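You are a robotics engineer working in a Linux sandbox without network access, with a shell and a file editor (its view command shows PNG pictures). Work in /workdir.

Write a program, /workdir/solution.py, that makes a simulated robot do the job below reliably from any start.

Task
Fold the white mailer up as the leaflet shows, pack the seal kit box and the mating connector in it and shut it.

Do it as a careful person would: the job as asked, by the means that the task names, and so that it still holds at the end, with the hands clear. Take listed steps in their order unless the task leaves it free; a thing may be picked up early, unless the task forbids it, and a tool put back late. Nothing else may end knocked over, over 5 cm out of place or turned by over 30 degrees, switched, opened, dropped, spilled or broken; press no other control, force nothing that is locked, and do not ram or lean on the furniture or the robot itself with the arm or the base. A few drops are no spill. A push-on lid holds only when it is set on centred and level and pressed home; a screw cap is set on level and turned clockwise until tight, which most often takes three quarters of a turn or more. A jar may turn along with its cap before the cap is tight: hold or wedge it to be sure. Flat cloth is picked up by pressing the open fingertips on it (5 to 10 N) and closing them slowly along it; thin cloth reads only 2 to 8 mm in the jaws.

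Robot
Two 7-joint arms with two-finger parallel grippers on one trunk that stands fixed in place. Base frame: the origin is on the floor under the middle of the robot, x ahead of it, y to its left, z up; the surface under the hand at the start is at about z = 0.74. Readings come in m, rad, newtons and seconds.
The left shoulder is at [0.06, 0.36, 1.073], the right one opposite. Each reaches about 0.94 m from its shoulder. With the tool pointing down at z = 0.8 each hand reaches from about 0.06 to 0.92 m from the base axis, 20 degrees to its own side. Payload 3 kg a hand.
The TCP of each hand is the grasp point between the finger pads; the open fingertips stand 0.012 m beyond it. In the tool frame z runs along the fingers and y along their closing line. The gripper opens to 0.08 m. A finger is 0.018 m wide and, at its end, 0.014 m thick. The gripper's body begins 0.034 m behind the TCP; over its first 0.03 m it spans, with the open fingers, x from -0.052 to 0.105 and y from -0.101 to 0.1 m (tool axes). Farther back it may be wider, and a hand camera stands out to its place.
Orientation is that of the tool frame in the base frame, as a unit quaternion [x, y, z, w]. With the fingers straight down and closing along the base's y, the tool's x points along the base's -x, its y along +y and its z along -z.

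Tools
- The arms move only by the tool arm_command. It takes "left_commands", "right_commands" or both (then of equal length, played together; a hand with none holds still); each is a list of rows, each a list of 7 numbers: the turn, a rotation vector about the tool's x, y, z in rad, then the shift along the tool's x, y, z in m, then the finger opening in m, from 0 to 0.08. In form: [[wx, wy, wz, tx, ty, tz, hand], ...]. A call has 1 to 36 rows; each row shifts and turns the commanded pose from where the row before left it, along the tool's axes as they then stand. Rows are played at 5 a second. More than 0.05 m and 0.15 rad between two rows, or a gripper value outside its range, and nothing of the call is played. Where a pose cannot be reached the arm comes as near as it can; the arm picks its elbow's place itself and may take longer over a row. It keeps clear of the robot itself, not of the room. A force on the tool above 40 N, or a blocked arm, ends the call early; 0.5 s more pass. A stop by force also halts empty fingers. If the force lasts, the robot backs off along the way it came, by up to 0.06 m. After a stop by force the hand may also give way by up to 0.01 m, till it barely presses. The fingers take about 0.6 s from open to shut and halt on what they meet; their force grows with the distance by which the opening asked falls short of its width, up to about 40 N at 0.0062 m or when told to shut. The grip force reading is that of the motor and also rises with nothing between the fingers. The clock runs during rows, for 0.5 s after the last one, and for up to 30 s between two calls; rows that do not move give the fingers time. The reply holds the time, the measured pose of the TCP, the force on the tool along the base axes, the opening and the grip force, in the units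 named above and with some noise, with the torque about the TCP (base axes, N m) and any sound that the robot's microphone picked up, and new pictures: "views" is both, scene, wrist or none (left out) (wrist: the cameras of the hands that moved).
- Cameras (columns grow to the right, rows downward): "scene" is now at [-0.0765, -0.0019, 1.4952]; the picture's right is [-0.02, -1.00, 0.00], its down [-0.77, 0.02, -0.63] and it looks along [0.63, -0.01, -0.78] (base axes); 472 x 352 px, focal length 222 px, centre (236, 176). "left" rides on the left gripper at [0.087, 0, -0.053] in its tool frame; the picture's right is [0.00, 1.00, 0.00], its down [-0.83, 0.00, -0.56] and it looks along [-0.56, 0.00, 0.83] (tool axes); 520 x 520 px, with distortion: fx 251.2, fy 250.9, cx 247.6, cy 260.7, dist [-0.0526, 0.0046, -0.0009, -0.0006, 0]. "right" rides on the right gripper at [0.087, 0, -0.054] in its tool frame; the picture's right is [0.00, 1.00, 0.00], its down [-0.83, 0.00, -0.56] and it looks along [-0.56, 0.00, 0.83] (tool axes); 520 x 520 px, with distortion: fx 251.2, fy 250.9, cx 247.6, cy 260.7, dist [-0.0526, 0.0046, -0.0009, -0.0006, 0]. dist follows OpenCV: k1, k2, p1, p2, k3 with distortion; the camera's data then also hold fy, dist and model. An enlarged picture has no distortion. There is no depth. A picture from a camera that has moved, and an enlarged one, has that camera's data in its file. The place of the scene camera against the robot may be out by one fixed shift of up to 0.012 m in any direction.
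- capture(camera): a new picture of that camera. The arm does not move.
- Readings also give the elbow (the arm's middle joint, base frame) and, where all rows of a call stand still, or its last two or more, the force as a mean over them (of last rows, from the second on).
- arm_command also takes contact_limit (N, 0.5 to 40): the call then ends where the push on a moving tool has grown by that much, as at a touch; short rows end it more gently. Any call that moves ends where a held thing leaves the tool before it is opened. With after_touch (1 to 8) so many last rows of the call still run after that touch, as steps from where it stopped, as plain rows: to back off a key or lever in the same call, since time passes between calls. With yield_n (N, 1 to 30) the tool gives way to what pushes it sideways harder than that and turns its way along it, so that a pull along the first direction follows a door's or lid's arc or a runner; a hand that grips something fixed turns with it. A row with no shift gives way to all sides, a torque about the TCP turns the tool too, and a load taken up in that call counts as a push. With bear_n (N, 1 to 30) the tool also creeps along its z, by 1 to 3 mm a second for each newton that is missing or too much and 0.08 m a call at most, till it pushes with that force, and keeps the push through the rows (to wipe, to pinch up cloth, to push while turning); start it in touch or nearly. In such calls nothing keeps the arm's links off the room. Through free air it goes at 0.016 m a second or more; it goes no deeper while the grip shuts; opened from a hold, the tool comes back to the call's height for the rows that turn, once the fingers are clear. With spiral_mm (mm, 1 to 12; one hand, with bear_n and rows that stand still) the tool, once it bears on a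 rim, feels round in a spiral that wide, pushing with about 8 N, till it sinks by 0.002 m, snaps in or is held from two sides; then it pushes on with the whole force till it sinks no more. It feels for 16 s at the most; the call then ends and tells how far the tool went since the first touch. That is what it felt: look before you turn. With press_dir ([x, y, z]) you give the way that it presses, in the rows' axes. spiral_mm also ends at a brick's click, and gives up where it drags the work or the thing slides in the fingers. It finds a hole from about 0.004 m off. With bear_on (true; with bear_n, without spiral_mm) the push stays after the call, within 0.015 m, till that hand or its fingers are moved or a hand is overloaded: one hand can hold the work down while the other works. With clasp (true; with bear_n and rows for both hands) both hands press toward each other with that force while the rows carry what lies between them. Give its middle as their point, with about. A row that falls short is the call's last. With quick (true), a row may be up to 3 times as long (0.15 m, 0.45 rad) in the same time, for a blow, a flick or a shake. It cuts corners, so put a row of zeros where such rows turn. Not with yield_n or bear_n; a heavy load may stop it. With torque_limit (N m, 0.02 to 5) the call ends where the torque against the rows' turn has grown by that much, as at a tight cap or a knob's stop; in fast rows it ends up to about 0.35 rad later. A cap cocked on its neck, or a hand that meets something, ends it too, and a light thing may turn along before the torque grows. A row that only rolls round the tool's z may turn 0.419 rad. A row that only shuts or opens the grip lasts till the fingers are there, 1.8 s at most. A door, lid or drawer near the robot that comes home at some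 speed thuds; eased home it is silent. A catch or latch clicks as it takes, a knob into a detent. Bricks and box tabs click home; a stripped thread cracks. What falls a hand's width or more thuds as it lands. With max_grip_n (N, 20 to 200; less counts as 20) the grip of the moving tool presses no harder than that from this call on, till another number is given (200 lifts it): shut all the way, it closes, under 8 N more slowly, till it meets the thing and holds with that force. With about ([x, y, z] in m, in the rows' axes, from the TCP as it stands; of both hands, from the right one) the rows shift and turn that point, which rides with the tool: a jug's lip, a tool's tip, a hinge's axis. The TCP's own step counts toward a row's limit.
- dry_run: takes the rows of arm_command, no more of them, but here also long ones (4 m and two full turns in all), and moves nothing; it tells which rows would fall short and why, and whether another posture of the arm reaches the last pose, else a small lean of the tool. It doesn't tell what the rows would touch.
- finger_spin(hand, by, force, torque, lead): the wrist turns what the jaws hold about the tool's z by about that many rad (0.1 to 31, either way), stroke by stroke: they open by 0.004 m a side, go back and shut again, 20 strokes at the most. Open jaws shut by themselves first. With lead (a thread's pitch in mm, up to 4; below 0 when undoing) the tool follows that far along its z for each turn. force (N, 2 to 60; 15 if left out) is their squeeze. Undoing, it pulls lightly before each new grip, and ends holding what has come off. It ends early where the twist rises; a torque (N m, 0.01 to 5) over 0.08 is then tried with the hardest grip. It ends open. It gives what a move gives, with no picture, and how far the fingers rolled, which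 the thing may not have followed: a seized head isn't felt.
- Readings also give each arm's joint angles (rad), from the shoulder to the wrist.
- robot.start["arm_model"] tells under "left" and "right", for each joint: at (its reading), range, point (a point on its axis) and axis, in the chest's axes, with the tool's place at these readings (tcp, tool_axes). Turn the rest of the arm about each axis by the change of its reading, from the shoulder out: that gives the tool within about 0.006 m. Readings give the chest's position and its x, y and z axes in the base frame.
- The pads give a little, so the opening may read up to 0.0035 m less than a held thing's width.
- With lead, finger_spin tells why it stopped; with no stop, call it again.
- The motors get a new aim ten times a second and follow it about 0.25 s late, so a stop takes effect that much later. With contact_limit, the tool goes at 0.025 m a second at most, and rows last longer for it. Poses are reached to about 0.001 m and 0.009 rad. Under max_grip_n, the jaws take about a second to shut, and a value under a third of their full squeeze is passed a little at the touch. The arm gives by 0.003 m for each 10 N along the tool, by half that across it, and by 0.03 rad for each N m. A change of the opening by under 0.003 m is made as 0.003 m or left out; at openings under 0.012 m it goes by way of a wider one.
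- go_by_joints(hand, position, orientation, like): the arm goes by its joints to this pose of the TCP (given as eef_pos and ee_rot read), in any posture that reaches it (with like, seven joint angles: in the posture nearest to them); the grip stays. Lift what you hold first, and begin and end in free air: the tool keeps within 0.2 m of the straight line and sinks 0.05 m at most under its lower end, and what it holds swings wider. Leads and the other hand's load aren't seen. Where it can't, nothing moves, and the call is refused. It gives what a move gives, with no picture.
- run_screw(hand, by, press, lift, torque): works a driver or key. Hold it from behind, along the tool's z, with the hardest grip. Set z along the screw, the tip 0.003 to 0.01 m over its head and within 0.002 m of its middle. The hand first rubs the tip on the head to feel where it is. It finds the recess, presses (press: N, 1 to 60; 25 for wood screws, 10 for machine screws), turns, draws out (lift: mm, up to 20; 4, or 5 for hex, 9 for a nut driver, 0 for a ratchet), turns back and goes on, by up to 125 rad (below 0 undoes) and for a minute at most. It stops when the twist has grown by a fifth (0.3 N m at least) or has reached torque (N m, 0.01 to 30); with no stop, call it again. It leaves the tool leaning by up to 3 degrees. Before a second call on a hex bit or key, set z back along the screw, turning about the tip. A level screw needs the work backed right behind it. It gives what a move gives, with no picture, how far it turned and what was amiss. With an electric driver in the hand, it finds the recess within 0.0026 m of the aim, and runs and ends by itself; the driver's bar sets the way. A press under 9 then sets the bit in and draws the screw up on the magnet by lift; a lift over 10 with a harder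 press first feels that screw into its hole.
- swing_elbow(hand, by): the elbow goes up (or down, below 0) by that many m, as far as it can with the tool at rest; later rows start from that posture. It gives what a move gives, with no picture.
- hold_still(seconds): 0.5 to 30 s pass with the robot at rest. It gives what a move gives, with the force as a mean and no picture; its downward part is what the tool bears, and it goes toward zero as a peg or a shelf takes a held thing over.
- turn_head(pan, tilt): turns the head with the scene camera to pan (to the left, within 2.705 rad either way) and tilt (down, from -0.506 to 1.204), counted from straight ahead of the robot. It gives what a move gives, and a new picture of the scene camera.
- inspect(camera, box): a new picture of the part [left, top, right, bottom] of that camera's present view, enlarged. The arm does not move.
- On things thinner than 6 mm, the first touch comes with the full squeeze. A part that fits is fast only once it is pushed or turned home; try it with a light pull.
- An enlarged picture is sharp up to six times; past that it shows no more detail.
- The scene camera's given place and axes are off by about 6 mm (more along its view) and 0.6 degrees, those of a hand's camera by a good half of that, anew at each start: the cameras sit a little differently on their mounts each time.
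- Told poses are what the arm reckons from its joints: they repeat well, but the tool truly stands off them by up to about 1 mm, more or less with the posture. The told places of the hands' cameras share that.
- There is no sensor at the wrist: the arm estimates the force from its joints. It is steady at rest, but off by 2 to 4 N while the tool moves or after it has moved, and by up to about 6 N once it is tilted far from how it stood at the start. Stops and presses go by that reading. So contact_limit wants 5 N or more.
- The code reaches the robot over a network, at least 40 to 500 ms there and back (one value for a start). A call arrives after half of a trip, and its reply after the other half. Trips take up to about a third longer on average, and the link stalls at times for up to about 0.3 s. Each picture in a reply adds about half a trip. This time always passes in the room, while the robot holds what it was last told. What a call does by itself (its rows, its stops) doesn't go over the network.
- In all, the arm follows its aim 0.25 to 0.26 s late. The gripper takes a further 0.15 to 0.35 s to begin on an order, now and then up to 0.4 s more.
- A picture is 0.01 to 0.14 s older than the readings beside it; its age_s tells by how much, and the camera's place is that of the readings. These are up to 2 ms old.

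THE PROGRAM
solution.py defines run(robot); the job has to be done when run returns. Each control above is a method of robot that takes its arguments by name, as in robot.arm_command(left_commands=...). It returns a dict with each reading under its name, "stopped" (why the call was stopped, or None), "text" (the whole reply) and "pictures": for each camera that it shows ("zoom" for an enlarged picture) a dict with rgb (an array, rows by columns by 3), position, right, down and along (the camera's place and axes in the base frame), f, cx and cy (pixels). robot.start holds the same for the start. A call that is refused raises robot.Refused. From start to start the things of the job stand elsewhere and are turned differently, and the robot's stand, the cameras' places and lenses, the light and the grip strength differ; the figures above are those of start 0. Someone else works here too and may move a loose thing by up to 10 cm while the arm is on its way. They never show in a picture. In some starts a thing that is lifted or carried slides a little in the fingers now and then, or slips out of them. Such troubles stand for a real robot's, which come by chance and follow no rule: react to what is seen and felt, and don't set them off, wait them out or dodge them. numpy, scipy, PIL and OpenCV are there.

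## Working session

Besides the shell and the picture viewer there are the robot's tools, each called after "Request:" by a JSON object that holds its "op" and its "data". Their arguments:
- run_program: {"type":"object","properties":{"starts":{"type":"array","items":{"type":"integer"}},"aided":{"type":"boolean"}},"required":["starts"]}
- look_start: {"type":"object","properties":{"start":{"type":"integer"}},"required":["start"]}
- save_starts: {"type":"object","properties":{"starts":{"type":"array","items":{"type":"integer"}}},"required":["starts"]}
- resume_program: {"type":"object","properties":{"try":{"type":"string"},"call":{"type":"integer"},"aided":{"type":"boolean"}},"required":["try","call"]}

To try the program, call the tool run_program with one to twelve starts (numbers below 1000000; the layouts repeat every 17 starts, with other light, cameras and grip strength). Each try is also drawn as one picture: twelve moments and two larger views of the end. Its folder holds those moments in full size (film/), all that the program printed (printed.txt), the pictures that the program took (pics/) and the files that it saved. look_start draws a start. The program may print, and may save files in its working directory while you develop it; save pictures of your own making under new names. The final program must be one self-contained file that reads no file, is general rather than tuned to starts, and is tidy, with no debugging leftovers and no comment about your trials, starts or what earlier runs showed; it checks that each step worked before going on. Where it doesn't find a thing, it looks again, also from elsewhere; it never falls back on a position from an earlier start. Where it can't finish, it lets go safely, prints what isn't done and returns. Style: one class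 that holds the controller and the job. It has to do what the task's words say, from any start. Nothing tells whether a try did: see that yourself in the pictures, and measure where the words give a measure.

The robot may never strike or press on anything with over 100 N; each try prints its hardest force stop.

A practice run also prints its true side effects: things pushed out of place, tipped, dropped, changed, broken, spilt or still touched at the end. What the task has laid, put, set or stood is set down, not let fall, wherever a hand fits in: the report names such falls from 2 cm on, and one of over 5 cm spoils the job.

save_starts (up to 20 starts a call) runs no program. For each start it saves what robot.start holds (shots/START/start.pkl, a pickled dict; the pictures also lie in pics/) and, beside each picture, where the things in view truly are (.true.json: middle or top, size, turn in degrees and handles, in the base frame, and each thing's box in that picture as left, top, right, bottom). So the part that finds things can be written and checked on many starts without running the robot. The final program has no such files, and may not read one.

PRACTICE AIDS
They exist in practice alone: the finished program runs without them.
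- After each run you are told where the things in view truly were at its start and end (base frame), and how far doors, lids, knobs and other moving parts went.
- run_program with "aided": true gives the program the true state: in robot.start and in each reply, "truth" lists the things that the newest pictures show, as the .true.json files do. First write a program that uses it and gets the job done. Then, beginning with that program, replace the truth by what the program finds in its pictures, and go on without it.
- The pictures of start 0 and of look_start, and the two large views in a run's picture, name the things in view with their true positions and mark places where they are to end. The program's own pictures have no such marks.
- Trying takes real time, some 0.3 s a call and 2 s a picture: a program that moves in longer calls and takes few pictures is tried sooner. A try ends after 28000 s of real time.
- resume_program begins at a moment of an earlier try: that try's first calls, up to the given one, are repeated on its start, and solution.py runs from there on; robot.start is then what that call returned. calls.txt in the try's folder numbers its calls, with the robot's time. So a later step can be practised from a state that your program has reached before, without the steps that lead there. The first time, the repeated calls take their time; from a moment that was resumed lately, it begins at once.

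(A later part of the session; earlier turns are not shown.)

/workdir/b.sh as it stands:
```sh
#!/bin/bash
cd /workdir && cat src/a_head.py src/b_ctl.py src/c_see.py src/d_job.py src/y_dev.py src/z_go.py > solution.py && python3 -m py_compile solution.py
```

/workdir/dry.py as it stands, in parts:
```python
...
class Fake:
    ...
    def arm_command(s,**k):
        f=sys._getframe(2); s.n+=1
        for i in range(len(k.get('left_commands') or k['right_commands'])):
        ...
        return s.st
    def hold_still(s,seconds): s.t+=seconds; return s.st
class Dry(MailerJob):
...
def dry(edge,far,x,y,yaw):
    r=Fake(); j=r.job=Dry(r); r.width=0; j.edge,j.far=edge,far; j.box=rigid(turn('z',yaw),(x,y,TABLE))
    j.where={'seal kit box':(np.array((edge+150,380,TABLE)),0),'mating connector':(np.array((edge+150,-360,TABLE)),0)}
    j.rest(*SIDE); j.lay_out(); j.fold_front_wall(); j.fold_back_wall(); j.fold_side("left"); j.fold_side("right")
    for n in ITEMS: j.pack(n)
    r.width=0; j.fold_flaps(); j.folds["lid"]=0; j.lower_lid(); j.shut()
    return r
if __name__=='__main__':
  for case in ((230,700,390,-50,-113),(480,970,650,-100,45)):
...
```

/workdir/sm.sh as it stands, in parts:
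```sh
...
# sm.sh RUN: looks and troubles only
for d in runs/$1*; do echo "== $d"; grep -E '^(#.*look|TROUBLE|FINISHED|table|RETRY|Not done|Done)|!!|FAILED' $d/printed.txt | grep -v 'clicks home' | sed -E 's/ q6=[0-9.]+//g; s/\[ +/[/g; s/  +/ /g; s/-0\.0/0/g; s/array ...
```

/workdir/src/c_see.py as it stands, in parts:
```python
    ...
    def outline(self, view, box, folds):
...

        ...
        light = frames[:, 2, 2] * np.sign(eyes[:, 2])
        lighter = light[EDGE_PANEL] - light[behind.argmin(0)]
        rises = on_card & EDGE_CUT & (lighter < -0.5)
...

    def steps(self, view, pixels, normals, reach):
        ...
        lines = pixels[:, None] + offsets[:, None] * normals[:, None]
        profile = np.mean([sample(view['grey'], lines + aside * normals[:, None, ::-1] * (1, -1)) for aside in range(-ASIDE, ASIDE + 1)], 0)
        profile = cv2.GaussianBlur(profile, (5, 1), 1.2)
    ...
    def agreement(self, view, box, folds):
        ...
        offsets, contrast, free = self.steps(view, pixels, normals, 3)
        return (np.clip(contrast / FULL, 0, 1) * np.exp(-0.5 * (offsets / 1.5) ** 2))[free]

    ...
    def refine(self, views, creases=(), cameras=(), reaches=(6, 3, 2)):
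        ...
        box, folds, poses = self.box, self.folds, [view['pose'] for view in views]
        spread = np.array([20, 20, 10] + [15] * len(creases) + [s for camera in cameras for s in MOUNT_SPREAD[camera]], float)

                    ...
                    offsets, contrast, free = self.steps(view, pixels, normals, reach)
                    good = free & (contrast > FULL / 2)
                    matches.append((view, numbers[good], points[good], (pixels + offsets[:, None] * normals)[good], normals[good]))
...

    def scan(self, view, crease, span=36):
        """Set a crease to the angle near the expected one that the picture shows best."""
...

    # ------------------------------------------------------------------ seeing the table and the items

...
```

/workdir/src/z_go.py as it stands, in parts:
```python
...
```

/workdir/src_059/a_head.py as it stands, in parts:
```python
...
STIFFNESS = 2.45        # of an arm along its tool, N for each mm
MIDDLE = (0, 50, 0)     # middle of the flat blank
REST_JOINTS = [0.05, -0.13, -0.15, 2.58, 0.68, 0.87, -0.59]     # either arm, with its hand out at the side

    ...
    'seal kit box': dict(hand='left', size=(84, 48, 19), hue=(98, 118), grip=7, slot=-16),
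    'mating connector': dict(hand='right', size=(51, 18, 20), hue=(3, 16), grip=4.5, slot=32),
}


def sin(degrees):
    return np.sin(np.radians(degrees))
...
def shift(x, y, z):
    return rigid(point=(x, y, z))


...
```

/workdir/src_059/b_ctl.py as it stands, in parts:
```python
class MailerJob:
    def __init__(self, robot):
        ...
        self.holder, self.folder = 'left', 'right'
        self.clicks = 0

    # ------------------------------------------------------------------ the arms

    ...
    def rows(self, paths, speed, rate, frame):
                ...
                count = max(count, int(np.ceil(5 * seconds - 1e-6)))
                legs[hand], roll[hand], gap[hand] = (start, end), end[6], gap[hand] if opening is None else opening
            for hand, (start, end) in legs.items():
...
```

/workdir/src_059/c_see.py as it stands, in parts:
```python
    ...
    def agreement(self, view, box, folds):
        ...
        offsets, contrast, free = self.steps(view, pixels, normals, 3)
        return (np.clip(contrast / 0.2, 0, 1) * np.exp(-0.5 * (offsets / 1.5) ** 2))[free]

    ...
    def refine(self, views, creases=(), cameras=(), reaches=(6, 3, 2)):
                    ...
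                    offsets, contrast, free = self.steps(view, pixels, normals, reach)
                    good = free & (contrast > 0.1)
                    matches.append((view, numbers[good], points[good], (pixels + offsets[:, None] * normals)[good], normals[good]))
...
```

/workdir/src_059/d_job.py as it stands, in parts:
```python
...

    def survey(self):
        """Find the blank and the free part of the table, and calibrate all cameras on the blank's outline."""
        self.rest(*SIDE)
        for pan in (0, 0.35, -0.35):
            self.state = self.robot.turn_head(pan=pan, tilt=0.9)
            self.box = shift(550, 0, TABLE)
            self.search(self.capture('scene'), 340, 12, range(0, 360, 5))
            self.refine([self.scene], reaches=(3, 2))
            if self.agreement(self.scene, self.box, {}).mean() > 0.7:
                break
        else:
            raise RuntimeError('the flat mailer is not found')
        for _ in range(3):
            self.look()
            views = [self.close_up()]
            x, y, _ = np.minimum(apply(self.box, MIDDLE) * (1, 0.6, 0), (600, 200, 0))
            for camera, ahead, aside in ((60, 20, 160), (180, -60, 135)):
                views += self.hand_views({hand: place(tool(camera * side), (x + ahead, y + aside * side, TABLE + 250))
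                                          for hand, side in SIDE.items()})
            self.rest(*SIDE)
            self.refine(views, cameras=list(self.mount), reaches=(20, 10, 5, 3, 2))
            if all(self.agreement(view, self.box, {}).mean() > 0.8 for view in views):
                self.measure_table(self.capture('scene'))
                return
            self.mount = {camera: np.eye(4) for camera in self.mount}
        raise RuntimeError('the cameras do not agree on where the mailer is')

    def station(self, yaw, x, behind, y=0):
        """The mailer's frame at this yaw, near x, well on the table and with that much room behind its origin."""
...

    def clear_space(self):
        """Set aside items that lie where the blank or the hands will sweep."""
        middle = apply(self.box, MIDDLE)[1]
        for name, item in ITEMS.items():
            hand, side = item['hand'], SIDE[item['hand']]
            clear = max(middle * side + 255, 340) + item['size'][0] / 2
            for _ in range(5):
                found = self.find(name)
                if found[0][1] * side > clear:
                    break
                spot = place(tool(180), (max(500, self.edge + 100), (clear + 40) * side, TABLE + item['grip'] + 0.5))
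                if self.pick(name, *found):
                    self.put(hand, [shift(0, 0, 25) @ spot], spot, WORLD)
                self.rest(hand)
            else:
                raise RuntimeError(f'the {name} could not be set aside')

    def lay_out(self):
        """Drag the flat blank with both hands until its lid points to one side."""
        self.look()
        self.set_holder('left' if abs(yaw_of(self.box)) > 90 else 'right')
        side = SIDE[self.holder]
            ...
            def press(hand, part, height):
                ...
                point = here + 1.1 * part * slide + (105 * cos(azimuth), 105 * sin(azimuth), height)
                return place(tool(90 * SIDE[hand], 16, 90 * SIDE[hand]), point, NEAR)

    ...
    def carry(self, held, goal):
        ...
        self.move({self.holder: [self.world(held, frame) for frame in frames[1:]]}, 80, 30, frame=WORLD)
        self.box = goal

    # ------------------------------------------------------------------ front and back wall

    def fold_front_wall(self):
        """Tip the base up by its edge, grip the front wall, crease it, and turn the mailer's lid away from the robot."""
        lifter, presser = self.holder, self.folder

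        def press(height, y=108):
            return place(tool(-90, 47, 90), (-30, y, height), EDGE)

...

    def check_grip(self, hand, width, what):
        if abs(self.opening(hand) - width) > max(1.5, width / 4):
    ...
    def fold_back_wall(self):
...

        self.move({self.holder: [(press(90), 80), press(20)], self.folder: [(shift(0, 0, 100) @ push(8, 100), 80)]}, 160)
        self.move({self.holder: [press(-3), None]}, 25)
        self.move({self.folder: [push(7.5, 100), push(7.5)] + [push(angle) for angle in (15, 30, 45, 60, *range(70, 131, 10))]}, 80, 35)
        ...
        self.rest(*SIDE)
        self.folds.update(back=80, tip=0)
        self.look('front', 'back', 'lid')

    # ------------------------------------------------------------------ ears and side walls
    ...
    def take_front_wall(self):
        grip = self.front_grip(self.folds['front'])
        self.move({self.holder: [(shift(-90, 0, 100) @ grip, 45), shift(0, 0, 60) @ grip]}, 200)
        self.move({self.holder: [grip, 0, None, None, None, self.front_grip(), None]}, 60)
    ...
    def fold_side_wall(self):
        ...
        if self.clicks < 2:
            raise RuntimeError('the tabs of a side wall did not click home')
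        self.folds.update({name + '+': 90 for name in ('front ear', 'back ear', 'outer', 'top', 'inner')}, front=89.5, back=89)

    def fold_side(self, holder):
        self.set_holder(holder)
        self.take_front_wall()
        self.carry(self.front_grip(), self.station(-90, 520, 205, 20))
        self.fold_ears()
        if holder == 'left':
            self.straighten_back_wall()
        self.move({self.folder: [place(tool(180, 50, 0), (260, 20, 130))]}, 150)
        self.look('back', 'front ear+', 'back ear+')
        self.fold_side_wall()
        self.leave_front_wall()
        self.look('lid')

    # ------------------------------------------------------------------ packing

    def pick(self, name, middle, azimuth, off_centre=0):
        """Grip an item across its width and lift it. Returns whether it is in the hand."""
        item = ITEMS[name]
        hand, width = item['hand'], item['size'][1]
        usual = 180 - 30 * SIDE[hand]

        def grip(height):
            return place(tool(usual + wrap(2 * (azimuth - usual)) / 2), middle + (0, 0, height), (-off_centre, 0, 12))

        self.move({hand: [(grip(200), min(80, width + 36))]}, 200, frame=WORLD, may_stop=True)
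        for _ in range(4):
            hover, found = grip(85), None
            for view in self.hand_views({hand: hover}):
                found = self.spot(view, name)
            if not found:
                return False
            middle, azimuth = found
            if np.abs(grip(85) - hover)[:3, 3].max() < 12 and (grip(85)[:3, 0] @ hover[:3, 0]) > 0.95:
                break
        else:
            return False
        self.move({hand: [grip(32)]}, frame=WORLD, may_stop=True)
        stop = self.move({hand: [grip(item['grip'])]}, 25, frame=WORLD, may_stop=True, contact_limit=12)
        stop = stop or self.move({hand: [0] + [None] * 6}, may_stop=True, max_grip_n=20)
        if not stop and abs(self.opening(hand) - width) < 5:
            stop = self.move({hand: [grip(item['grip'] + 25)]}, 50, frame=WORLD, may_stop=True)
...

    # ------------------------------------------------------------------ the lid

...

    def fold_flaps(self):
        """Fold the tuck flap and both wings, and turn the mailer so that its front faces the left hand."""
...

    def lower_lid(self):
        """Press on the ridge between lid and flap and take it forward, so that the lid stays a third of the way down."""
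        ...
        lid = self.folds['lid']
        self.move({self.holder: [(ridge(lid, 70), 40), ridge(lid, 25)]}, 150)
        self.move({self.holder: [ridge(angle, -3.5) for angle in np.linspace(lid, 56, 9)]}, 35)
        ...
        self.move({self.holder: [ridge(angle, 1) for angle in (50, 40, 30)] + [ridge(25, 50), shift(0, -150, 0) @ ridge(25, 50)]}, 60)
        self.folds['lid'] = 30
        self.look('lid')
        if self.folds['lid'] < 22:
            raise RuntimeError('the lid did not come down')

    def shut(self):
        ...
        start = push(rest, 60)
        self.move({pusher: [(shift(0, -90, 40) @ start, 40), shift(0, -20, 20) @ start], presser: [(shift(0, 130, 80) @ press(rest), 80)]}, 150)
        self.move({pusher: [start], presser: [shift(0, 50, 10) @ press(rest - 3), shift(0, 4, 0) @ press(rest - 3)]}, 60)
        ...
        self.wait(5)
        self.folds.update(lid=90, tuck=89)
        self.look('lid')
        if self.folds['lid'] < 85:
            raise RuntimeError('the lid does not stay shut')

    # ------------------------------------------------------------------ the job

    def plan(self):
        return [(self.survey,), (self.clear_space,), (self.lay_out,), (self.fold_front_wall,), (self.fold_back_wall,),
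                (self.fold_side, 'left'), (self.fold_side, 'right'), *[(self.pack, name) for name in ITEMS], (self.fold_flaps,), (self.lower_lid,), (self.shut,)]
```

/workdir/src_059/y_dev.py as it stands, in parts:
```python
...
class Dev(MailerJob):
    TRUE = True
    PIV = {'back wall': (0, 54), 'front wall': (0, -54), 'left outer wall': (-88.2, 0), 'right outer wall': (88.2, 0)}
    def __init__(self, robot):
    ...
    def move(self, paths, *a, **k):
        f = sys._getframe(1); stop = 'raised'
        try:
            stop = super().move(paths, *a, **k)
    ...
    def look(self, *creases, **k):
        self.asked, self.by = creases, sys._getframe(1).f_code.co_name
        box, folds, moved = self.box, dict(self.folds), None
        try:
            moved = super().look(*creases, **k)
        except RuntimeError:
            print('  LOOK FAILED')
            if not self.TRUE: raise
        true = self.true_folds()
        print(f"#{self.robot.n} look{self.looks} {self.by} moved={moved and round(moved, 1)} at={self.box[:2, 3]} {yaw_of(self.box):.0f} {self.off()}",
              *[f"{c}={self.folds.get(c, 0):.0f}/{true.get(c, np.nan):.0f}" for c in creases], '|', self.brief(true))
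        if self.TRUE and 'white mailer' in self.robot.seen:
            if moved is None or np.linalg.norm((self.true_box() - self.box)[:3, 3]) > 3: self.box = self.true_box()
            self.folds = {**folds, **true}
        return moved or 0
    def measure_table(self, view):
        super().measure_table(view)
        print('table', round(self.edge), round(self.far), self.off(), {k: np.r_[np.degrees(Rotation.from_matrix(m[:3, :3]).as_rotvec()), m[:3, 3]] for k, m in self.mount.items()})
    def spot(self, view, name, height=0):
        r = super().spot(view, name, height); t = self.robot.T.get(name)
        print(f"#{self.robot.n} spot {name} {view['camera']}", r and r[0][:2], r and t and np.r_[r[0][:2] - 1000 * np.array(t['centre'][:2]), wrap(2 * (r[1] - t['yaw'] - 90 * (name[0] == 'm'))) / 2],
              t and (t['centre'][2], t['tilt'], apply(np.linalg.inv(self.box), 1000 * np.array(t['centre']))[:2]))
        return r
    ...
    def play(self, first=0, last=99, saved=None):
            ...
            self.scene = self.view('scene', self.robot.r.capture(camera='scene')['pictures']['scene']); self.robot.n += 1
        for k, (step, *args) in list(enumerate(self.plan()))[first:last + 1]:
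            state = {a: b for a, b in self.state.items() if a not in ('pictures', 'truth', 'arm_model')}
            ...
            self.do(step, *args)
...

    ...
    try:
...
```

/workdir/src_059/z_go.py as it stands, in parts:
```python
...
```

```bash
cd /workdir && python3 - <<'E'
def sub(path, *pairs):
    s=open(path).read()
    for a,b in pairs:
        assert s.count(a)==1,(path,s.count(a),a[:60])
        s=s.replace(a,b)
    open(path,'w').write(s)
def between(path,a,b,new):
    s=open(path).read(); i=s.index(a); j=s.index(b,i) if b else len(s)
    open(path,'w').write(s[:i]+new+s[j:])

sub('src/a_head.py',
 ("MIDDLE = (0, 50, 0)     # middle of the flat blank\n", "SHOULDER = (60, 360)    # x and y of the left one\nMIDDLE = (0, 50, 0)     # middle of the flat blank\n"),
 ("class MailerJob:","class MailerJob:") if False else ("def sin(degrees):", "# The largest angle that a crease can show, where that is not 116 degrees.\nSTOPS = {'tip': 24, 'lid': 92, 'tuck': 92}\n\n\ndef sin(degrees):"),
 ("slot=32),\n}\n\n\n","slot=32),\n}\n\n"))
sub('src/b_ctl.py',
 ("        self.clicks = 0\n","        self.clicks = 0\n        self.load = None\n"),
 ("gap[hand] if opening is None else opening","gap[hand] if opening is None else min(opening, 80)"))
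sub('src/c_see.py',
 ("range(-ASIDE, ASIDE + 1)","range(-3, 4)"),("contrast / FULL","contrast / 0.2"),("contrast > FULL / 2","contrast > 0.1"),
 ("        lighter = light[EDGE_PANEL]","        light[0] *= not (folds.get('outer+') and folds.get('outer-'))       # four walls shade the base\n        lighter = light[EDGE_PANEL]"))
between('src/c_see.py',"    def scan(self","    # ------------------------------------------------------------------ seeing the table",'''    def scan(self, view, crease):
        """Set a crease to the angle that the picture shows best; in doubt, the expected one stands."""
        angles = np.arange(-8, STOPS.get(crease, 116) + 1, 2)
        scores = np.array([(self.agreement(view, self.box, {**self.folds, crease: angle}) - 0.4).sum() for angle in angles])
        self.folds[crease] = angles[np.argmax(scores - 0.1 * np.abs(angles - self.folds.get(crease, 0)))]

    def look(self, *creases):
        """Measure the mailer's pose and the angles of these creases. Returns how far the mailer was from where it was expected."""
        expected, folds = self.box, dict(self.folds)
        for span, turns in ((0, 0), (150, 45), (330, 180)):
            if span:
                self.search(self.capture('scene'), span, 10, range(-turns, turns + 1, 5))
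            view = self.close_up()
            self.search(view, 15, 3, (-4, -2, 0, 2, 4))
            self.refine([view])
            for crease in creases:
                self.scan(view, crease)
            self.refine([view], creases, reaches=(3, 2))
            seen = self.agreement(view, self.box, self.folds)
            if len(seen) > 30 and seen.mean() > 0.56:
                corners = [(x, y, 0) for x in (-88, 88) for y in (-54, 54)]
                return np.linalg.norm(apply(self.box, corners) - apply(expected, corners), axis=1).max()
            self.box, self.folds = expected, dict(folds)
        raise RuntimeError('the mailer is not seen as it should be')

    def look_at_held(self, *creases):
        """Measure creases of the held mailer. The grip tells its pose better than a picture, unless it has slid."""
        box = self.box
        if self.look(*creases) > 8:
            raise RuntimeError('the mailer has slid in the grip')
        self.box = box

    def approach(self, paths, speed):
        """Bring hands close to the mailer and make sure that it is still in its place."""
        self.move(paths, speed)
        seen = self.agreement(self.close_up(), self.box, self.folds)
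        if len(seen) > 60 and seen.mean() < 0.33:
            raise RuntimeError('the mailer has been moved')

''')

D='src/d_job.py'
between(D,"    def survey(self):","    def station(",'''    def survey(self):
        """Find the blank and the free part of the table, and calibrate all cameras on the blank's outline."""
        self.rest(*SIDE)
        for pan in (0, 0, 0.35, -0.35):
            self.state = self.robot.turn_head(pan=pan, tilt=0.9)
            self.box, self.mount = shift(550, 0, TABLE), dict.fromkeys(self.mount, WORLD)
            self.search(self.capture('scene'), 340, 12, range(0, 360, 5))
            self.refine([self.scene], reaches=(3, 2))
            if self.agreement(self.scene, self.box, {}).mean() < 0.65:
                continue
            views = [self.close_up()]
            x, y, _ = np.minimum(apply(self.box, MIDDLE) * (1, 0.6, 0), (600, 200, 0))
            for camera, ahead, aside in ((60, 20, 160), (180, -60, 135)):
                views += self.hand_views({hand: place(tool(camera * side), (x + ahead, y + aside * side, TABLE + 250))
                                          for hand, side in SIDE.items()})
            self.rest(*SIDE)
            self.refine(views, cameras=list(self.mount), reaches=(20, 10, 5, 3, 2))
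            scores = [self.agreement(view, self.box, {}).mean() for view in views]
            if min(scores) > 0.55 and np.mean(scores) > 0.8:
                self.look()
                self.measure_table(self.capture('scene'))
                return
        raise RuntimeError('the flat mailer is not found')

''')
between(D,"    def clear_space(self):","    def lay_out(",'''    def clear_space(self):
        """Set aside items that lie where the blank or the hands will sweep."""
        middle = apply(self.box, MIDDLE)[1]
        for name, item in ITEMS.items():
            hand, side = item['hand'], SIDE[item['hand']]
            clear = max(middle * side + 255, 340) + item['size'][0] / 2
            found = self.find(name)
            if found[0][1] * side < clear:
                spot = place(tool(180), (max(500, self.edge + 100), (clear + 40) * side, TABLE + item['grip'] + 0.5))
                self.pick(name, *found)
                self.move({hand: [shift(0, 0, 25) @ spot]}, 100, 30, frame=WORLD)
                self.set_down()
                self.rest(hand)
                if self.find(name)[0][1] * side < clear:
                    raise RuntimeError(f'the {name} is still in the way')

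''')
sub(D,('''to one side."""
        self.look()
''','''to one side."""
'''),("tool(90 * SIDE[hand], 16, 90 * SIDE[hand]), point, NEAR","tool(55 * SIDE[hand], 14, 55 * SIDE[hand]), point, NEAR"),
("        self.box = goal\n",'''        self.box = goal

    def bring(self, goal):
        """Slide the mailer by its front wall to the frame `goal`, unless it is near there."""
        if np.abs(goal - self.box)[:3, 3].max() > 25 or abs(wrap(yaw_of(goal) - yaw_of(self.box))) > 8:
            self.take_front_wall()
            self.carry(self.front_grip(), goal)
            self.leave_front_wall()
            self.look('front')
'''))
between(D,"    def fold_front_wall(self):","    def check_grip(",'''    def tip_base(self):
        """Hold the back panel down and lift the front edge by friction, until it stays high enough to get a finger under it."""
        lifter, presser = self.holder, self.folder

        def press(height):
            return place(tool(-90, 47, 90), (-30, 108, height), EDGE)

        def hook(angle, radius, lean):
            return place(tool(0, lean, -90), (-30, 54 - radius * cos(angle), radius * sin(angle)), (0, 40, 12))

        self.approach({lifter: [(shift(0, 0, 60) @ hook(0, 182, 3), 80)], presser: [(press(60), 80)]}, 200)
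        self.move({lifter: [hook(3, 182, 3)], presser: [press(8)]})
        self.move({presser: [press(-7.5)]}, 22)
        for lean in (3, 14, 8, 14):
            low = (lean - 3) / 12
            self.move({lifter: [hook(low + 2.5, 184, lean), hook(low, 180, lean), None, hook(low, 166, lean)]}, 20)
            edge = apply(self.local(self.measured(lifter)), (0, 40, 12))[1]
            self.box = self.box @ shift(0, edge + 118.5, 0)
            up = [(angle, 167.3 - angle / 12) for angle in range(3, 37, 3)]
            down = [(30, 165.5), (24, 166.5), (18, 168.5), (14, 173.5), (12, 187)]
            self.move({lifter: [hook(angle, radius, lean - angle / 2) for angle, radius in up + down]}, 50, 35)
            self.box = self.box @ shift(0, 3.5, 0)
            self.move({lifter: [hook(4.2, 191, 44), hook(4.2, 163, 44), None]}, 50, 35)
            if np.linalg.norm((self.measured(lifter) - self.aim[lifter])[:2, 3]) < 2.5:
                self.move({lifter: [hook(10, 160, 48), hook(19, 156, 54)]}, 40, 35)
                return
            self.move({lifter: [hook(4.2, 188, 44), hook(5, 188, 14)]}, 50, 35)
        raise RuntimeError('the front edge does not come up')

    def fold_front_wall(self):
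        """Grip the front wall of the tipped base, crease it, and turn the mailer's lid away from the robot."""
        def grip(base, wall):
            return about('x', -base, (0, 54, 1.5)) @ about('x', -wall, (0, -54, 1.5)) @ place(tool(0, 90, -90), (-30, -105, 1.5))

        def upright(wall):
            return shift(0, 0, 1) @ grip(0, wall)

        if self.folds.get('front', 0) > 55:
            return
        self.lay_out()
        self.tip_base()
        self.move({self.holder: [grip(32, 4), 0, None, None, None]}, 30, 35)
        self.check_grip(self.holder, 3, 'the front wall')
        self.move({self.folder: [shift(0, *away) @ self.local(self.aim[self.folder]) for away in ((0, 22), (150, 205))]}, 150)
        self.rest(self.folder)
        self.move({self.holder: [grip(24, 20), grip(12, 40), upright(58)] + [upright(angle) for angle in range(71, 132, 10)]}, 60, 35)
        self.folds.update(front=77, back=0, tip=9)
        self.wait(25)
        self.move({self.holder: [upright(angle) for angle in range(120, 79, -10)]}, 60, 35)
        self.carry(upright(80), self.station(-90, 450, 300, 20 * SIDE[self.holder]))
        self.move({self.holder: [40, None, None, shift(0, -10, 70) @ upright(80)]})
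        self.rest(self.holder)

''')
sub(D,("        self.move({self.holder: [(press(90), 80), press(20)], self.folder: [(shift(0, 0, 100) @ push(8, 100), 80)]}, 160)\n",
       "        self.bring(self.station(-90, 450, 300, 20 * SIDE[self.holder]))\n        self.approach({self.holder: [(press(90), 80), press(30)], self.folder: [(shift(0, 0, 100) @ push(8, 100), 80)]}, 160)\n"),
 ("        self.folds.update(back=80, tip=0)\n        self.look('front', 'back', 'lid')\n","        self.folds.update(back=80, tip=0)\n"),
 ("        self.move({self.holder: [(shift(-90, 0, 100) @ grip, 45)","        self.approach({self.holder: [(shift(-90, 0, 100) @ grip, 45)"),
 ("        self.clicks = 0\n        roll","        self.folds.update({name + '+': 90 for name in ('front ear', 'back ear', 'outer', 'top', 'inner')}, front=89.5, back=89)\n        self.clicks = 0\n        roll"),
 ("did not click home')\n        self.folds.update({name + '+': 90 for name in ('front ear', 'back ear', 'outer', 'top', 'inner')}, front=89.5, back=89)\n","did not click home')\n"))
between(D,"    def fold_side(self, holder):","    # ------------------------------------------------------------------ the lid",'''    def fold_side(self, holder):
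        """Fold the ears and the double wall on the side away from the holding hand."""
        self.set_holder(holder)
        self.take_front_wall()
        self.carry(self.front_grip(), self.station(-90, 520, 205, 20))
        if self.folds.get('outer+', 0) < 20:
            self.look_at_held()
            self.fold_ears()
            if holder == 'left':
                self.straighten_back_wall()
            self.move({self.folder: [place(tool(180, 50, 0), (260, 20, 130))]}, 150)
            self.look_at_held('back', 'front ear+', 'back ear+')
            if min(self.folds[crease] for crease in ('back', 'front ear+', 'back ear+')) < 68:
                raise RuntimeError('the ears do not stand over the base')
        self.fold_side_wall()
        self.leave_front_wall()

    # ------------------------------------------------------------------ packing

    def pick(self, name, middle, azimuth, off_centre=0):
        """Grip an item across its width and lift it. Close to the shoulder, the wrist leans outward."""
        item = ITEMS[name]
        hand, side, wide = item['hand'], SIDE[item['hand']], item['size'][1] + 36

        def grip(height):
            camera = 180 - 30 * side + wrap(2 * (azimuth + 30 * side)) / 2
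            outward = turn('z', -camera)[:2, :2] @ (middle[:2] - np.multiply(SHOULDER, (1, side)))
            distance = np.linalg.norm(outward)
            lean = np.clip(outward / distance * np.interp(distance, (260, 380), (14, 0)), (-14, -3), (14, 3))
            R = tool(camera, np.linalg.norm(lean), camera + np.degrees(np.arctan2(lean[1], lean[0])))
            return place(R, middle + (0, 0, height + np.abs(lean) @ (0.1, 0.4)), (-off_centre, 0, 12))

        self.move({hand: [(grip(200), wide)]}, 200, frame=WORLD, may_stop=True)
        for _ in range(4):
            hover = grip(85)
            found = self.spot(*self.hand_views({hand: hover}), name)
            if not found:
                raise RuntimeError(f'the {name} is gone from its place')
            middle, azimuth = found
            if np.abs(grip(85) - hover)[:3, 3].max() < 12 and grip(85)[:3, 0] @ hover[:3, 0] > 0.95:
                break
        self.move({hand: [grip(32)]}, frame=WORLD)
        self.move({hand: [grip(item['grip'])]}, 25, frame=WORLD, contact_limit=12)
        self.move({hand: [0] + [None] * 6}, max_grip_n=20)
        self.load = name
        self.move({hand: [grip(item['grip'] + 25)]}, 50, frame=WORLD)
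        if not 12 < self.opening(hand) < item['size'][1] + 6:
            raise RuntimeError(f'the {name} is not in the grip')

    def lower(self, hand, height):
        """Go straight down until the fingertips are at this height or the load rests. Returns the height reached."""
        drop = apply(self.aim[hand], TIP)[2] - TABLE - height
        self.move({hand: [shift(0, 0, -drop) @ self.aim[hand]]}, 25, frame=WORLD, may_stop=True, contact_limit=8)
        return apply(self.measured(hand), TIP)[2] - TABLE

    def let_go(self, hand):
        self.move({hand: [self.opening(hand) + 8, None, None, None]}, may_stop=True, max_grip_n=200)
        self.load = None
        self.lift(hand, by=95)

    def set_down(self):
        """Put the item in the hand, if it is still there, on what lies below."""
        item = ITEMS[self.load]
        self.wait(1)
        if self.opening(item['hand']) > 12:
            self.lower(item['hand'], item['grip'] + 0.5)
        self.let_go(item['hand'])

    def inside(self, found):
        return found is not None and (np.abs(apply(np.linalg.inv(self.box), found[0])[:2]) < (79, 52)).all()

    def pack(self, name):
        """Lay an item on the mailer's floor and see that it lies there."""
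        item = ITEMS[name]
        hand, side, slot = item['hand'], SIDE[item['hand']], item['slot']

        def over(x, y, z):
            return place(tool(-90), (x, y, z))

        self.set_holder('left')
        found = self.find(name)
        if self.inside(found):
            return
        across = found[0][1] - self.box[1, 3]
        if abs(across) < 215:
            self.bring(self.station(-90, 520, 205, found[0][1] - 250 * np.sign(across)))
        self.pick(name, *found, off_centre=9 * (name == 'seal kit box'))
        way = [over(-290 * side, -25, 35), over(-200 * side, -25, 45), over(-150 * side, -25, 90), over(slot, -25, 90), over(slot, -4, 84)]
        self.approach({hand: way[:1]}, 100)
        self.move({hand: way[1:]}, 100, 30)
        if self.lower(hand, 22.5) > 36:
            self.move({hand: way[::-1]}, 100, 30, may_stop=True)
            raise RuntimeError(f'the {name} does not go in')
        self.let_go(hand)
        found = self.spot(self.capture(hand), name, 3)
        self.move({hand: [shift(-120 * side, -25, 30) @ self.local(self.aim[hand])]}, 150)
        self.rest(hand)
        if not self.inside(found):
            raise RuntimeError(f'the {name} is not seen in the mailer')

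''')
between(D,"    def fold_flaps(self):","    def lower_lid(",'''    def fold_tuck_and_wing(self):
        self.set_holder('right')
        self.take_front_wall()
        self.carry(self.front_grip(), self.station(-90, 520, 205, 20))
        self.fold_tuck()
        self.fold_wing()
        self.leave_front_wall()

    def fold_other_wing(self):
        """Hold the mailer by a side wall, fold the wing across from it, and turn the front toward the left hand."""
        self.set_holder('left')
        grip = place(tool(-90, 12, -90), (-85, -33, 48))
        way = [shift(-50, -20, 110) @ grip, shift(-22, -2, 25) @ grip, shift(-22, 0, 0) @ grip]
        self.approach({self.holder: [(way[0], 80)]}, 200)
        self.move({self.holder: way[1:] + [grip, 0, None, None, None, None]}, 60)
        self.check_grip(self.holder, 9.5, 'the side wall')
        for attempt in range(4):
            if self.folds.get('wing+', 0) > 82:
                break
            if attempt == 3:
                raise RuntimeError('a wing does not stay folded')
            self.fold_wing()
            self.look_at_held('wing+')
        self.carry(grip, self.station(-175, 510, 150))
        self.move({self.holder: [80, None, None, None, None] + way[::-1]}, 80)
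        self.rest(self.holder)

''')
sub(D,("        self.move({self.holder: [(ridge(lid, 70), 40), ridge(lid, 25)]}, 150)","        self.approach({self.holder: [(ridge(lid, 70), 40), ridge(lid, 25)]}, 150)"),
("""        self.folds['lid'] = 30
        self.look('lid')
        if self.folds['lid'] < 22:
            raise RuntimeError('the lid did not come down')
""","        self.folds['lid'] = 30\n"),
("        self.move({pusher: [(shift(0, -90, 40) @ start, 40)","        self.approach({pusher: [(shift(0, -90, 40) @ start, 40)"))
between(D,"        self.folds.update(lid=90, tuck=89)",None,'''        self.folds.update(lid=90, tuck=89)

    # ------------------------------------------------------------------ the job

    def plan(self):
        """The steps: what each is for, how it is done, and the least angles that creases must show after it."""
        return [
            ('finding the mailer', self.survey, {}),
            ('making room', self.clear_space, {}),
            ('raising the front wall', self.fold_front_wall, {'back': -10, 'tip': -10, 'front': 55}),
            ('raising the back wall', self.fold_back_wall, {'back': 68, 'lid': -10, 'front': 55}),
            ('folding the right side', lambda: self.fold_side('left'), {'outer+': 78, 'back': 80, 'lid': -10}),
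            ('folding the left side', lambda: self.fold_side('right'), {'outer+': 78, 'back': 80, 'lid': -10}),
            *[(f'packing the {name}', lambda name=name: self.pack(name), {}) for name in ITEMS],
            ('folding the flap and the left wing', self.fold_tuck_and_wing, {'lid': -10, 'tuck': 55, 'wing+': 82}),
            ('folding the right wing', self.fold_other_wing, {'lid': -10, 'tuck': 55}),
            ('lowering the lid', self.lower_lid, {'lid': 22}),
            ('shutting the lid', self.shut, {'lid': 84, 'tuck': 78}),
        ]

    def withdraw(self):
        """Set down any load, let go, back both hands off and rest them."""
        if self.load:
            self.set_down()
        for hand in SIDE:
            back = self.aim[hand] @ shift(0, 0, -60)
            self.move({hand: [self.opening(hand) + 30, None, None, back, shift(0, 0, 110) @ back]}, frame=WORLD, may_stop=True, max_grip_n=200)
        self.rest(*SIDE)

    def attempt(self, what, step, least):
        """Do a step and check it; after trouble, withdraw, look at how things stand, and do it again."""
        for again in range(5):
            try:
                if again:
                    self.withdraw()
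                    self.look(*least)
                step()
                self.look(*least)
                short = [crease for crease, angle in least.items() if self.folds[crease] < angle]
                if not short:
                    return True
                print(f"Trouble in {what}: not folded far enough ({', '.join(short)})")
            except (RuntimeError, self.robot.Refused) as trouble:
                print(f'Trouble in {what}: {trouble}')
        return False

    def work(self):
        plan = self.plan()
        while plan and self.attempt(*plan[0]):
            del plan[0]
        if not plan:
            print('Done: the mailer is folded, packed and shut.')
            return
        try:
            self.withdraw()
        except (RuntimeError, self.robot.Refused) as trouble:
            print(f'Trouble in withdrawing: {trouble}')
        print('Not done: ' + ', '.join(what for what, *_ in plan))
''')
open('src/z_run.py','w').write('''

def run(robot):
    MailerJob(robot).work()
''')
Y='src/y_dev.py'
sub(Y,("    TRUE = True\n",""),
("""        box, folds, moved = self.box, dict(self.folds), None
        try:
            moved = super().look(*creases, **k)
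        except RuntimeError:
            print('  LOOK FAILED')
            if not self.TRUE: raise
""","""        self.by = self.by if self.by not in ('attempt', 'look_at_held') else self.name + ('*' if self.by[0] == 'l' else '')
        moved = super().look(*creases, **k)
"""),
("""        if self.TRUE and 'white mailer' in self.robot.seen:
            if moved is None or np.linalg.norm((self.true_box() - self.box)[:3, 3]) > 3: self.box = self.true_box()
            self.folds = {**folds, **true}
        return moved or 0
""","""        return moved
    def agreement(self, *a):
        s = super().agreement(*a); f = sys._getframe(1).f_code.co_name
        if f in ('look', 'approach', 'survey') or f == '<listcomp>' and sys._getframe(2).f_code.co_name == 'survey':
            self.score = f'{s.mean() if len(s) else 0:.2f}/{len(s)}'
            if f != 'look' or len(s) <= 30 or s.mean() <= .56: print('  agree', f, self.score)
        return s
"""),
("""{self.by} moved=""","""{self.by} {self.score} moved="""),
("f = sys._getframe(1); stop = 'raised'","f = sys._getframe(1); stop = 'raised'\n        if f.f_code.co_name == 'approach': f = f.f_back"),
("for k, (step, *args) in list","for k, (what, step, least) in list"),
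("""            print(f'STEP {k} {step.__name__} {args} call {self.robot.n} t={self.state["time_s"]:.0f}')
            self.do(step, *args)
    def do(self, step, *args):
        step(*args)
""","""            print(f'STEP {k} {what} call {self.robot.n} t={self.state["time_s"]:.0f}')
            self.name = f's{k}'
            if not self.attempt(what, step, least): raise RuntimeError('gave up')
"""))
E
sed -i 's/^grep -E/grep -E/; s/TROUBLE|FINISHED|table|RETRY|Not done|Done/TROUBLE|Trouble|FINISHED|table|Not done|Done/; s/|!!|FAILED/|!!|agree look/' sm.sh
cat > final.sh <<'E'
#!/bin/bash
cd /workdir && cat src/a_head.py src/b_ctl.py src/c_see.py src/d_job.py src/z_run.py > solution.py && python3 -m py_compile solution.py
E
chmod +x final.sh; ./b.sh
python3 - <<'E'
s=open('dry.py').read()
s=s.replace("    def hold_still(","""    def go_by_joints(s,hand,position,orientation,like):
        s.P[hand]=rigid(Rotation.from_quat(orientation).as_matrix(),1000*np.array(position)); return s.st
    def hold_still(""")
s=s.replace("f=sys._getframe(2);","f=sys._getframe(2); f=f.f_back if f.f_code.co_name=='approach' else f;")
s=s.replace("    def check_grip","    def approach(s,p,v): s.move(p,v)\n    def check_grip")
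a=s.index("    j.rest(*SIDE); j.lay_out()"); b=s.index("    return r\nif __name__")
s=s[:a]+"    j.rest(*SIDE)\n    for what,step,_ in j.plan()[2:]:\n        r.width=0; j.folds.setdefault('lid',0); step()\n    j.withdraw()\n"+s[b:]
s=s.replace("(edge+150,380,TABLE)),0)","(edge+100,380,TABLE)),20)")
open('dry.py','w').write(s)
E
python3 dry.py; sed -i 's/^ASIDE.*/WRONG = 0/' ev.py; python3 ev.py '059*' | cut -c1-14,50-250
```

```text
(230, 700, 390, -50, -113) time 562 calls 149
  rest                   {'low': 0.0, 'leaf': 46.0, 'hh': 95.0, 'ik': 0.0, 'q6': 9.0, 'q4': 0.0}
  lay_out                {'low': 176.0, 'leaf': 112.0, 'hh': 66.0, 'ik': 0.0, 'q6': 0.21, 'q4': 2.69}
  lift                   {'low': 0.0, 'leaf': 122.0, 'hh': 66.0, 'ik': 0.0, 'q6': 0.29, 'q4': 2.51}
  tip_base               {'low': 306.0, 'leaf': 124.0, 'hh': -1.0, 'ik': 0.0, 'q6': 0.15, 'q4': 2.65}
  fold_front_wall        {'low': 103.0, 'leaf': 131.0, 'hh': 105.0, 'ik': 0.0, 'q6': 0.13, 'q4': 2.74}
  carry                  {'low': 0.0, 'leaf': 42.0, 'hh': 283.0, 'ik': 0.0, 'q6': -0.0, 'q4': 2.73}
  fold_back_wall         {'low': 313.0, 'leaf': 22.0, 'hh': 171.0, 'ik': 0.0, 'q6': 0.34, 'q4': 2.79}
  take_front_wall        {'low': 0.0, 'leaf': 185.0, 'hh': 298.0, 'ik': 0.0, 'q6': 0.11, 'q4': 3.0}
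  fold_ears              {'low': 243.0, 'leaf': 13.0, 'hh': 17.0, 'ik': 0.0, 'q6': -0.49, 'q4': 2.72}
  straighten_back_wall   {'low': 0.0, 'leaf': 17.0, 'hh': 135.0, 'ik': 0.0, 'q6': 0.37, 'q4': 2.53}
  fold_side              {'low': 0.0, 'leaf': 86.0, 'hh': 143.0, 'ik': 0.0, 'q6': 0.38, 'q4': 2.59}
  fold_side_wall         {'low': 353.0, 'leaf': 121.0, 'hh': 17.0, 'ik': 0.0, 'q6': 0.16, 'q4': 2.66}
  leave_front_wall       {'low': 0.0, 'leaf': 188.0, 'hh': 323.0, 'ik': 0.0, 'q6': 0.2, 'q4': 2.85}
  pick                   {'low': 431.0, 'leaf': 262.0, 'hh': 527.0, 'ik': 0.0, 'q6': 0.15, 'q4': 3.0}
  hand_views             {'low': 0.0, 'leaf': 302.0, 'hh': 531.0, 'ik': 0.0, 'q6': 0.44, 'q4': 3.0}
  pack                   {'low': 0.0, 'leaf': 199.0, 'hh': 196.0, 'ik': 0.0, 'q6': 0.21, 'q4': 2.94}
  lower                  {'low': 50.0, 'leaf': 182.0, 'hh': 203.0, 'ik': 0.0, 'q6': 0.41, 'q4': 2.25}
  let_go                 {'low': 78.0, 'leaf': 180.0, 'hh': 220.0, 'ik': 0.0, 'q6': 0.4, 'q4': 2.22}
  fold_tuck              {'low': 0.0, 'leaf': 99.0, 'hh': 60.0, 'ik': 0.0, 'q6': 0.5, 'q4': 2.56}
  fold_wing              {'low': 0.0, 'leaf': 32.0, 'hh': 9.0, 'ik': 0.0, 'q6': 0.76, 'q4': 2.55}
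  fold_other_wing        {'low': 0.0, 'leaf': 15.0, 'hh': 297.0, 'ik': 0.0, 'q6': 0.2, 'q4': 2.77}
  lower_lid              {'low': 0.0, 'leaf': 142.0, 'hh': 106.0, 'ik': 0.0, 'q6': 0.65, 'q4': 2.59}
  shut                   {'low': 161.0, 'leaf': 119.0, 'hh': 27.0, 'ik': 0.0, 'q6': 0.34, 'q4': 2.55}
  withdraw               {'low': 0.0, 'leaf': 240.0, 'hh': 533.0, 'ik': 0.0, 'q6': 0.87, 'q4': 2.58}
(480, 970, 650, -100, 45) time 560 calls 149
  rest                   {'low': 0.0, 'leaf': 261.0, 'hh': 145.0, 'ik': 0.0, 'q6': 9.0, 'q4': 0.0}
  lay_out                {'low': 180.0, 'leaf': 229.0, 'hh': 67.0, 'ik': 0.0, 'q6': 0.43, 'q4': 2.57}
  lift                   {'low': 132.0, 'leaf': 278.0, 'hh': 75.0, 'ik': 0.0, 'q6': 0.45, 'q4': 2.26}
  tip_base               {'low': 303.0, 'leaf': 270.0, 'hh': 1.0, 'ik': 0.0, 'q6': 0.41, 'q4': 2.57}
  fold_front_wall        {'low': 104.0, 'leaf': 276.0, 'hh': 105.0, 'ik': 0.0, 'q6': 0.29, 'q4': 2.34}
  carry                  {'low': 0.0, 'leaf': 246.0, 'hh': 239.0, 'ik': 0.0, 'q6': 0.2, 'q4': 2.33}
  fold_back_wall         {'low': 313.0, 'leaf': 117.0, 'hh': 171.0, 'ik': 0.0, 'q6': 0.42, 'q4': 2.57}
  take_front_wall        {'low': 0.0, 'leaf': 375.0, 'hh': 298.0, 'ik': 0.0, 'q6': 0.07, 'q4': 2.62}
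  fold_ears              {'low': 249.0, 'leaf': 204.0, 'hh': 13.0, 'ik': 0.0, 'q6': -0.32, 'q4': 2.53}
  straighten_back_wall   {'low': 0.0, 'leaf': 208.0, 'hh': 126.0, 'ik': 0.0, 'q6': 0.49, 'q4': 2.29}
  fold_side              {'low': 0.0, 'leaf': 254.0, 'hh': 130.0, 'ik': 0.0, 'q6': 0.52, 'q4': 2.33}
  fold_side_wall         {'low': 358.0, 'leaf': 311.0, 'hh': 17.0, 'ik': 0.0, 'q6': 0.27, 'q4': 2.38}
  leave_front_wall       {'low': 0.0, 'leaf': 378.0, 'hh': 323.0, 'ik': 0.0, 'q6': 0.27, 'q4': 2.58}
  pick                   {'low': 437.0, 'leaf': 306.0, 'hh': 528.0, 'ik': 0.0, 'q6': 0.31, 'q4': 2.52}
  hand_views             {'low': 0.0, 'leaf': 330.0, 'hh': 540.0, 'ik': 0.0, 'q6': 0.47, 'q4': 2.36}
  pack                   {'low': 0.0, 'leaf': 337.0, 'hh': 198.0, 'ik': 0.0, 'q6': 0.33, 'q4': 2.4}
  lower                  {'low': 50.0, 'leaf': 372.0, 'hh': 209.0, 'ik': 0.0, 'q6': 0.52, 'q4': 2.01}
  let_go                 {'low': 78.0, 'leaf': 370.0, 'hh': 229.0, 'ik': 0.0, 'q6': 0.52, 'q4': 1.98}
  fold_tuck              {'low': 0.0, 'leaf': 289.0, 'hh': 60.0, 'ik': 0.0, 'q6': 0.6, 'q4': 2.54}
  fold_wing              {'low': 0.0, 'leaf': 222.0, 'hh': 9.0, 'ik': 0.0, 'q6': 0.83, 'q4': 2.53}
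  fold_other_wing        {'low': 0.0, 'leaf': 220.0, 'hh': 299.0, 'ik': 0.0, 'q6': 0.18, 'q4': 2.62}
  lower_lid              {'low': 0.0, 'leaf': 347.0, 'hh': 129.0, 'ik': 0.0, 'q6': 0.7, 'q4': 2.58}
  shut                   {'low': 149.0, 'leaf': 324.0, 'hh': 29.0, 'ik': 0.0, 'q6': 0.56, 'q4': 2.52}
  withdraw               {'low': 0.0, 'leaf': 510.0, 'hh': 533.0, 'ik': 0.0, 'q6': 0.87, 'q4': 2.58}
lay_out:       mean [0.1 0.3 0. ] max [1.6 1.4 0.3] agree 0.95..0.96 pts 368
fold_front_wal mean [ 0.6 -0.   0.1] max [1.9 1.1 0.3] agree 0.94..0.96 pts 461 tip=[-1  0  0 -1] front=[0 0 0 0]
fold_back_wall mean [ 0.3 -0.6  0. ] max [1.4 1.5 0.3] agree 0.82..0.89 pts 495 front=[  0   0   0 -13] back=[ 1 -1  0  0] lid=[1 2 2 2]
fold_side:back mean [-0.2 -1.4  0.4] max [1.8 2.6 0.8] agree 0.84..0.88 pts 240 back=[1 0 1 0 1 0 1 0] front ear+=[1 2 1 3 1 3 1 4] back ear+=[ 1  0  1  1  1  1 13  1]
fold_side:lid  mean [-0.1 -0.9  0.1] max [1.7 2.  0.6] agree 0.77..0.80 pts 294 lid=[-2  1 -2  1 -2  1 -2  0]
pack:          mean [-0.4 -1.2 -0. ] max [1.6 2.3 0.4] agree 0.74..0.82 pts 289
fold_flaps:    mean [ 0.3 -1.2  0.1] max [1.6 2.3 0.3] agree 0.79..0.82 pts 291
fold_flaps:lid mean [ 0.6 -1.2 -0.5] max [1.5 2.6 0.8] agree 0.75..0.79 pts 314 lid=[ 0  0  0 -1] tuck=[-1 -1 -1  0] wing+=[0 6 4 6]
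fold_flaps:lid mean [ 0.9 -0.6  0.3] max [1.8 1.4 0.4] agree 0.77..0.83 pts 246 lid=[-1  0  0  0] tuck=[3 3 3 4] wing+=[1 2 1 1] wing-=[25 24  8  6]
lower_lid:lid  mean [ 0.8  1.3 -0.5] max [1.9 3.2 0.7] agree 0.81..0.83 pts 197 lid=[2 3 2 3]
shut:lid       mean [ 1.   0.4 -0.3] max [1.8 1.6 0.5] agree 0.81..0.81 pts 178 lid=[36 -4 -4  2]
```

```bash
cd /workdir && sed -i "s/{'back': 68, 'lid': -10, 'front': 55}/{'back': 68, 'lid': -10}/" src/d_job.py && cat > t7.py <<'E'
exec(open('off.py').read())
START=pickle.load(open('shots/12/start.pkl','rb'))
ims=[]
for f in ('059_start14/look20','059_start2/look21','059_start5/look24','059_start6/look*'):
    f=sorted(glob.glob('runs/'+f.split('/')[0]+'/look*.pkl'))[-1]
    d=pickle.load(open(f,'rb')); v=d['view']; v['grey']=np.float32(v['rgb'].mean(2))
    j=job(START); j.box,j.folds,j.far=d['box'],dict(d['folds']),d['far']
    j.search(v,15,3,(-4,-2,0,2,4)); j.refine([v])
    for c in ('lid','tuck'):
        print(c,[round((j.agreement(v,j.box,{**j.folds,c:a})-.4).sum()) for a in range(60,93,2)]); j.scan(v,c)
    print(j.folds['lid'],j.folds['tuck']); ims.append(draw(j,v,1.4)); j.refine([v],('lid','tuck'),reaches=(3,2)); print(j.folds['lid'],j.folds['tuck'],d['truth'][1].get('lid'),d['folds'])
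sheet(ims,2)
E
python3 t7.py | cut -c1-200
```

```text
lid [9, 8, 11, 12, 14, 15, 16, 19, 23, 25, 29, 38, 51, 70, 73, 72, 75]
tuck [46, 46, 46, 47, 48, 49, 49, 51, 51, 52, 55, 73, 74, 73, 74, 75, 75]
92 90
127.00826652900409 90.0 91.4 {'front ear+': 89.5, 'inner+': 90.2, 'top+': 89.2, 'outer+': 89.6, 'front': 89.5, 'back ear+': 89.5, 'back': 89.4, 'wing+': 96.1, 'front ear-': 89.5, 'tuck': 89, 'wing-': 
lid [14, 15, 17, 17, 20, 22, 24, 26, 28, 32, 39, 43, 48, 63, 70, 62, 64]
tuck [44, 44, 43, 44, 43, 43, 44, 44, 45, 46, 47, 48, 48, 51, 72, 63, 63]
88 88
96.68653568215942 79.03134275640126 91.4 {'inner-': 89.9, 'top-': 89.5, 'outer-': 89.6, 'back ear-': 89.5, 'front ear-': 89.5, 'wing-': 96.2, 'back': 89.5, 'front': 89.5, 'tuck': 89, 'wing+': 96.8, 'l
lid [11, 14, 16, 17, 20, 21, 23, 25, 28, 32, 37, 44, 48, 61, 75, 64, 67]
tuck [45, 46, 45, 45, 45, 45, 46, 46, 47, 48, 49, 49, 49, 51, 72, 66, 64]
88 88
93.40186791572965 83.24161916990548 91.4 {'tuck': 89, 'wing-': 97.8, 'lid': 90, 'back': 89.4, 'back ear-': 89.5, 'wing+': 99.0, 'back ear+': 89.5, 'outer-': 89.6, 'top-': 89.8, 'inner-': 89.5, 'outer+
lid [31, 28, 29, 31, 31, 33, 33, 33, 36, 39, 42, 48, 53, 62, 83, 74, 86]
tuck [51, 52, 52, 52, 52, 53, 53, 54, 53, 54, 55, 57, 70, 85, 69, 86, 86]
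92 90
93.5707301878619 90.0 91.4 {'inner+': 91.2, 'top+': 88.1, 'outer+': 89.6, 'back ear+': 89.5, 'front ear+': 89.5, 'wing+': 97.3, 'back': 89.4, 'wing-': 96.3, 'front': 89.5, 'inner-': 89.2, 'back ear-':
```

```bash
cd /workdir && sed -i 's/\[20, 20, 10\] + \[15\] \* len(creases)/[20, 20, 10] + [1] * len(creases)/' src/c_see.py && python3 t7.py | grep '{' | cut -c1-50; python3 ev.py '059*' | grep '=\[' | cut -c1-14,92-250; printf 'def steps(j):\n    j.play()\n' > src/z_go.py; ./b.sh
```

```text
92.4493561488301 90.0 91.4 {'front ear+': 89.5, 'i
88.29737469395637 88.14558346306973 91.4 {'inner-'
88.45576363635254 88.28036733834129 91.4 {'tuck': 
92.46659528939075 90.0 91.4 {'inner+': 91.2, 'top+
fold_front_walgree 0.94..0.96 pts 461 tip=[-1  0  0 -1] front=[ 0 -1  0  0]
fold_back_wallgree 0.82..0.89 pts 495 front=[  0   0   0 -13] back=[1 0 2 2] lid=[ 0  2 -1 -1]
fold_side:backgree 0.84..0.88 pts 240 back=[1 0 1 0 1 0 1 0] front ear+=[1 2 1 2 1 3 2 3] back ear+=[ 1  0  1  1  1  0 16  0]
fold_side:lid gree 0.77..0.80 pts 294 lid=[-2  1 -2  1 -2  1 -2  0]
fold_flaps:lidgree 0.75..0.79 pts 319 lid=[ 0  0 -1 -1] tuck=[-1 -1 -1  0] wing+=[0 6 4 6]
fold_flaps:lidgree 0.77..0.82 pts 246 lid=[0 0 0 0] tuck=[2 3 2 2] wing+=[2 2 2 2] wing-=[25 20 16  7]
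lower_lid:lid gree 0.81..0.83 pts 197 lid=[2 3 2 3]
shut:lid      gree 0.76..0.81 pts 179 lid=[ 1 -4 -4  1]
```

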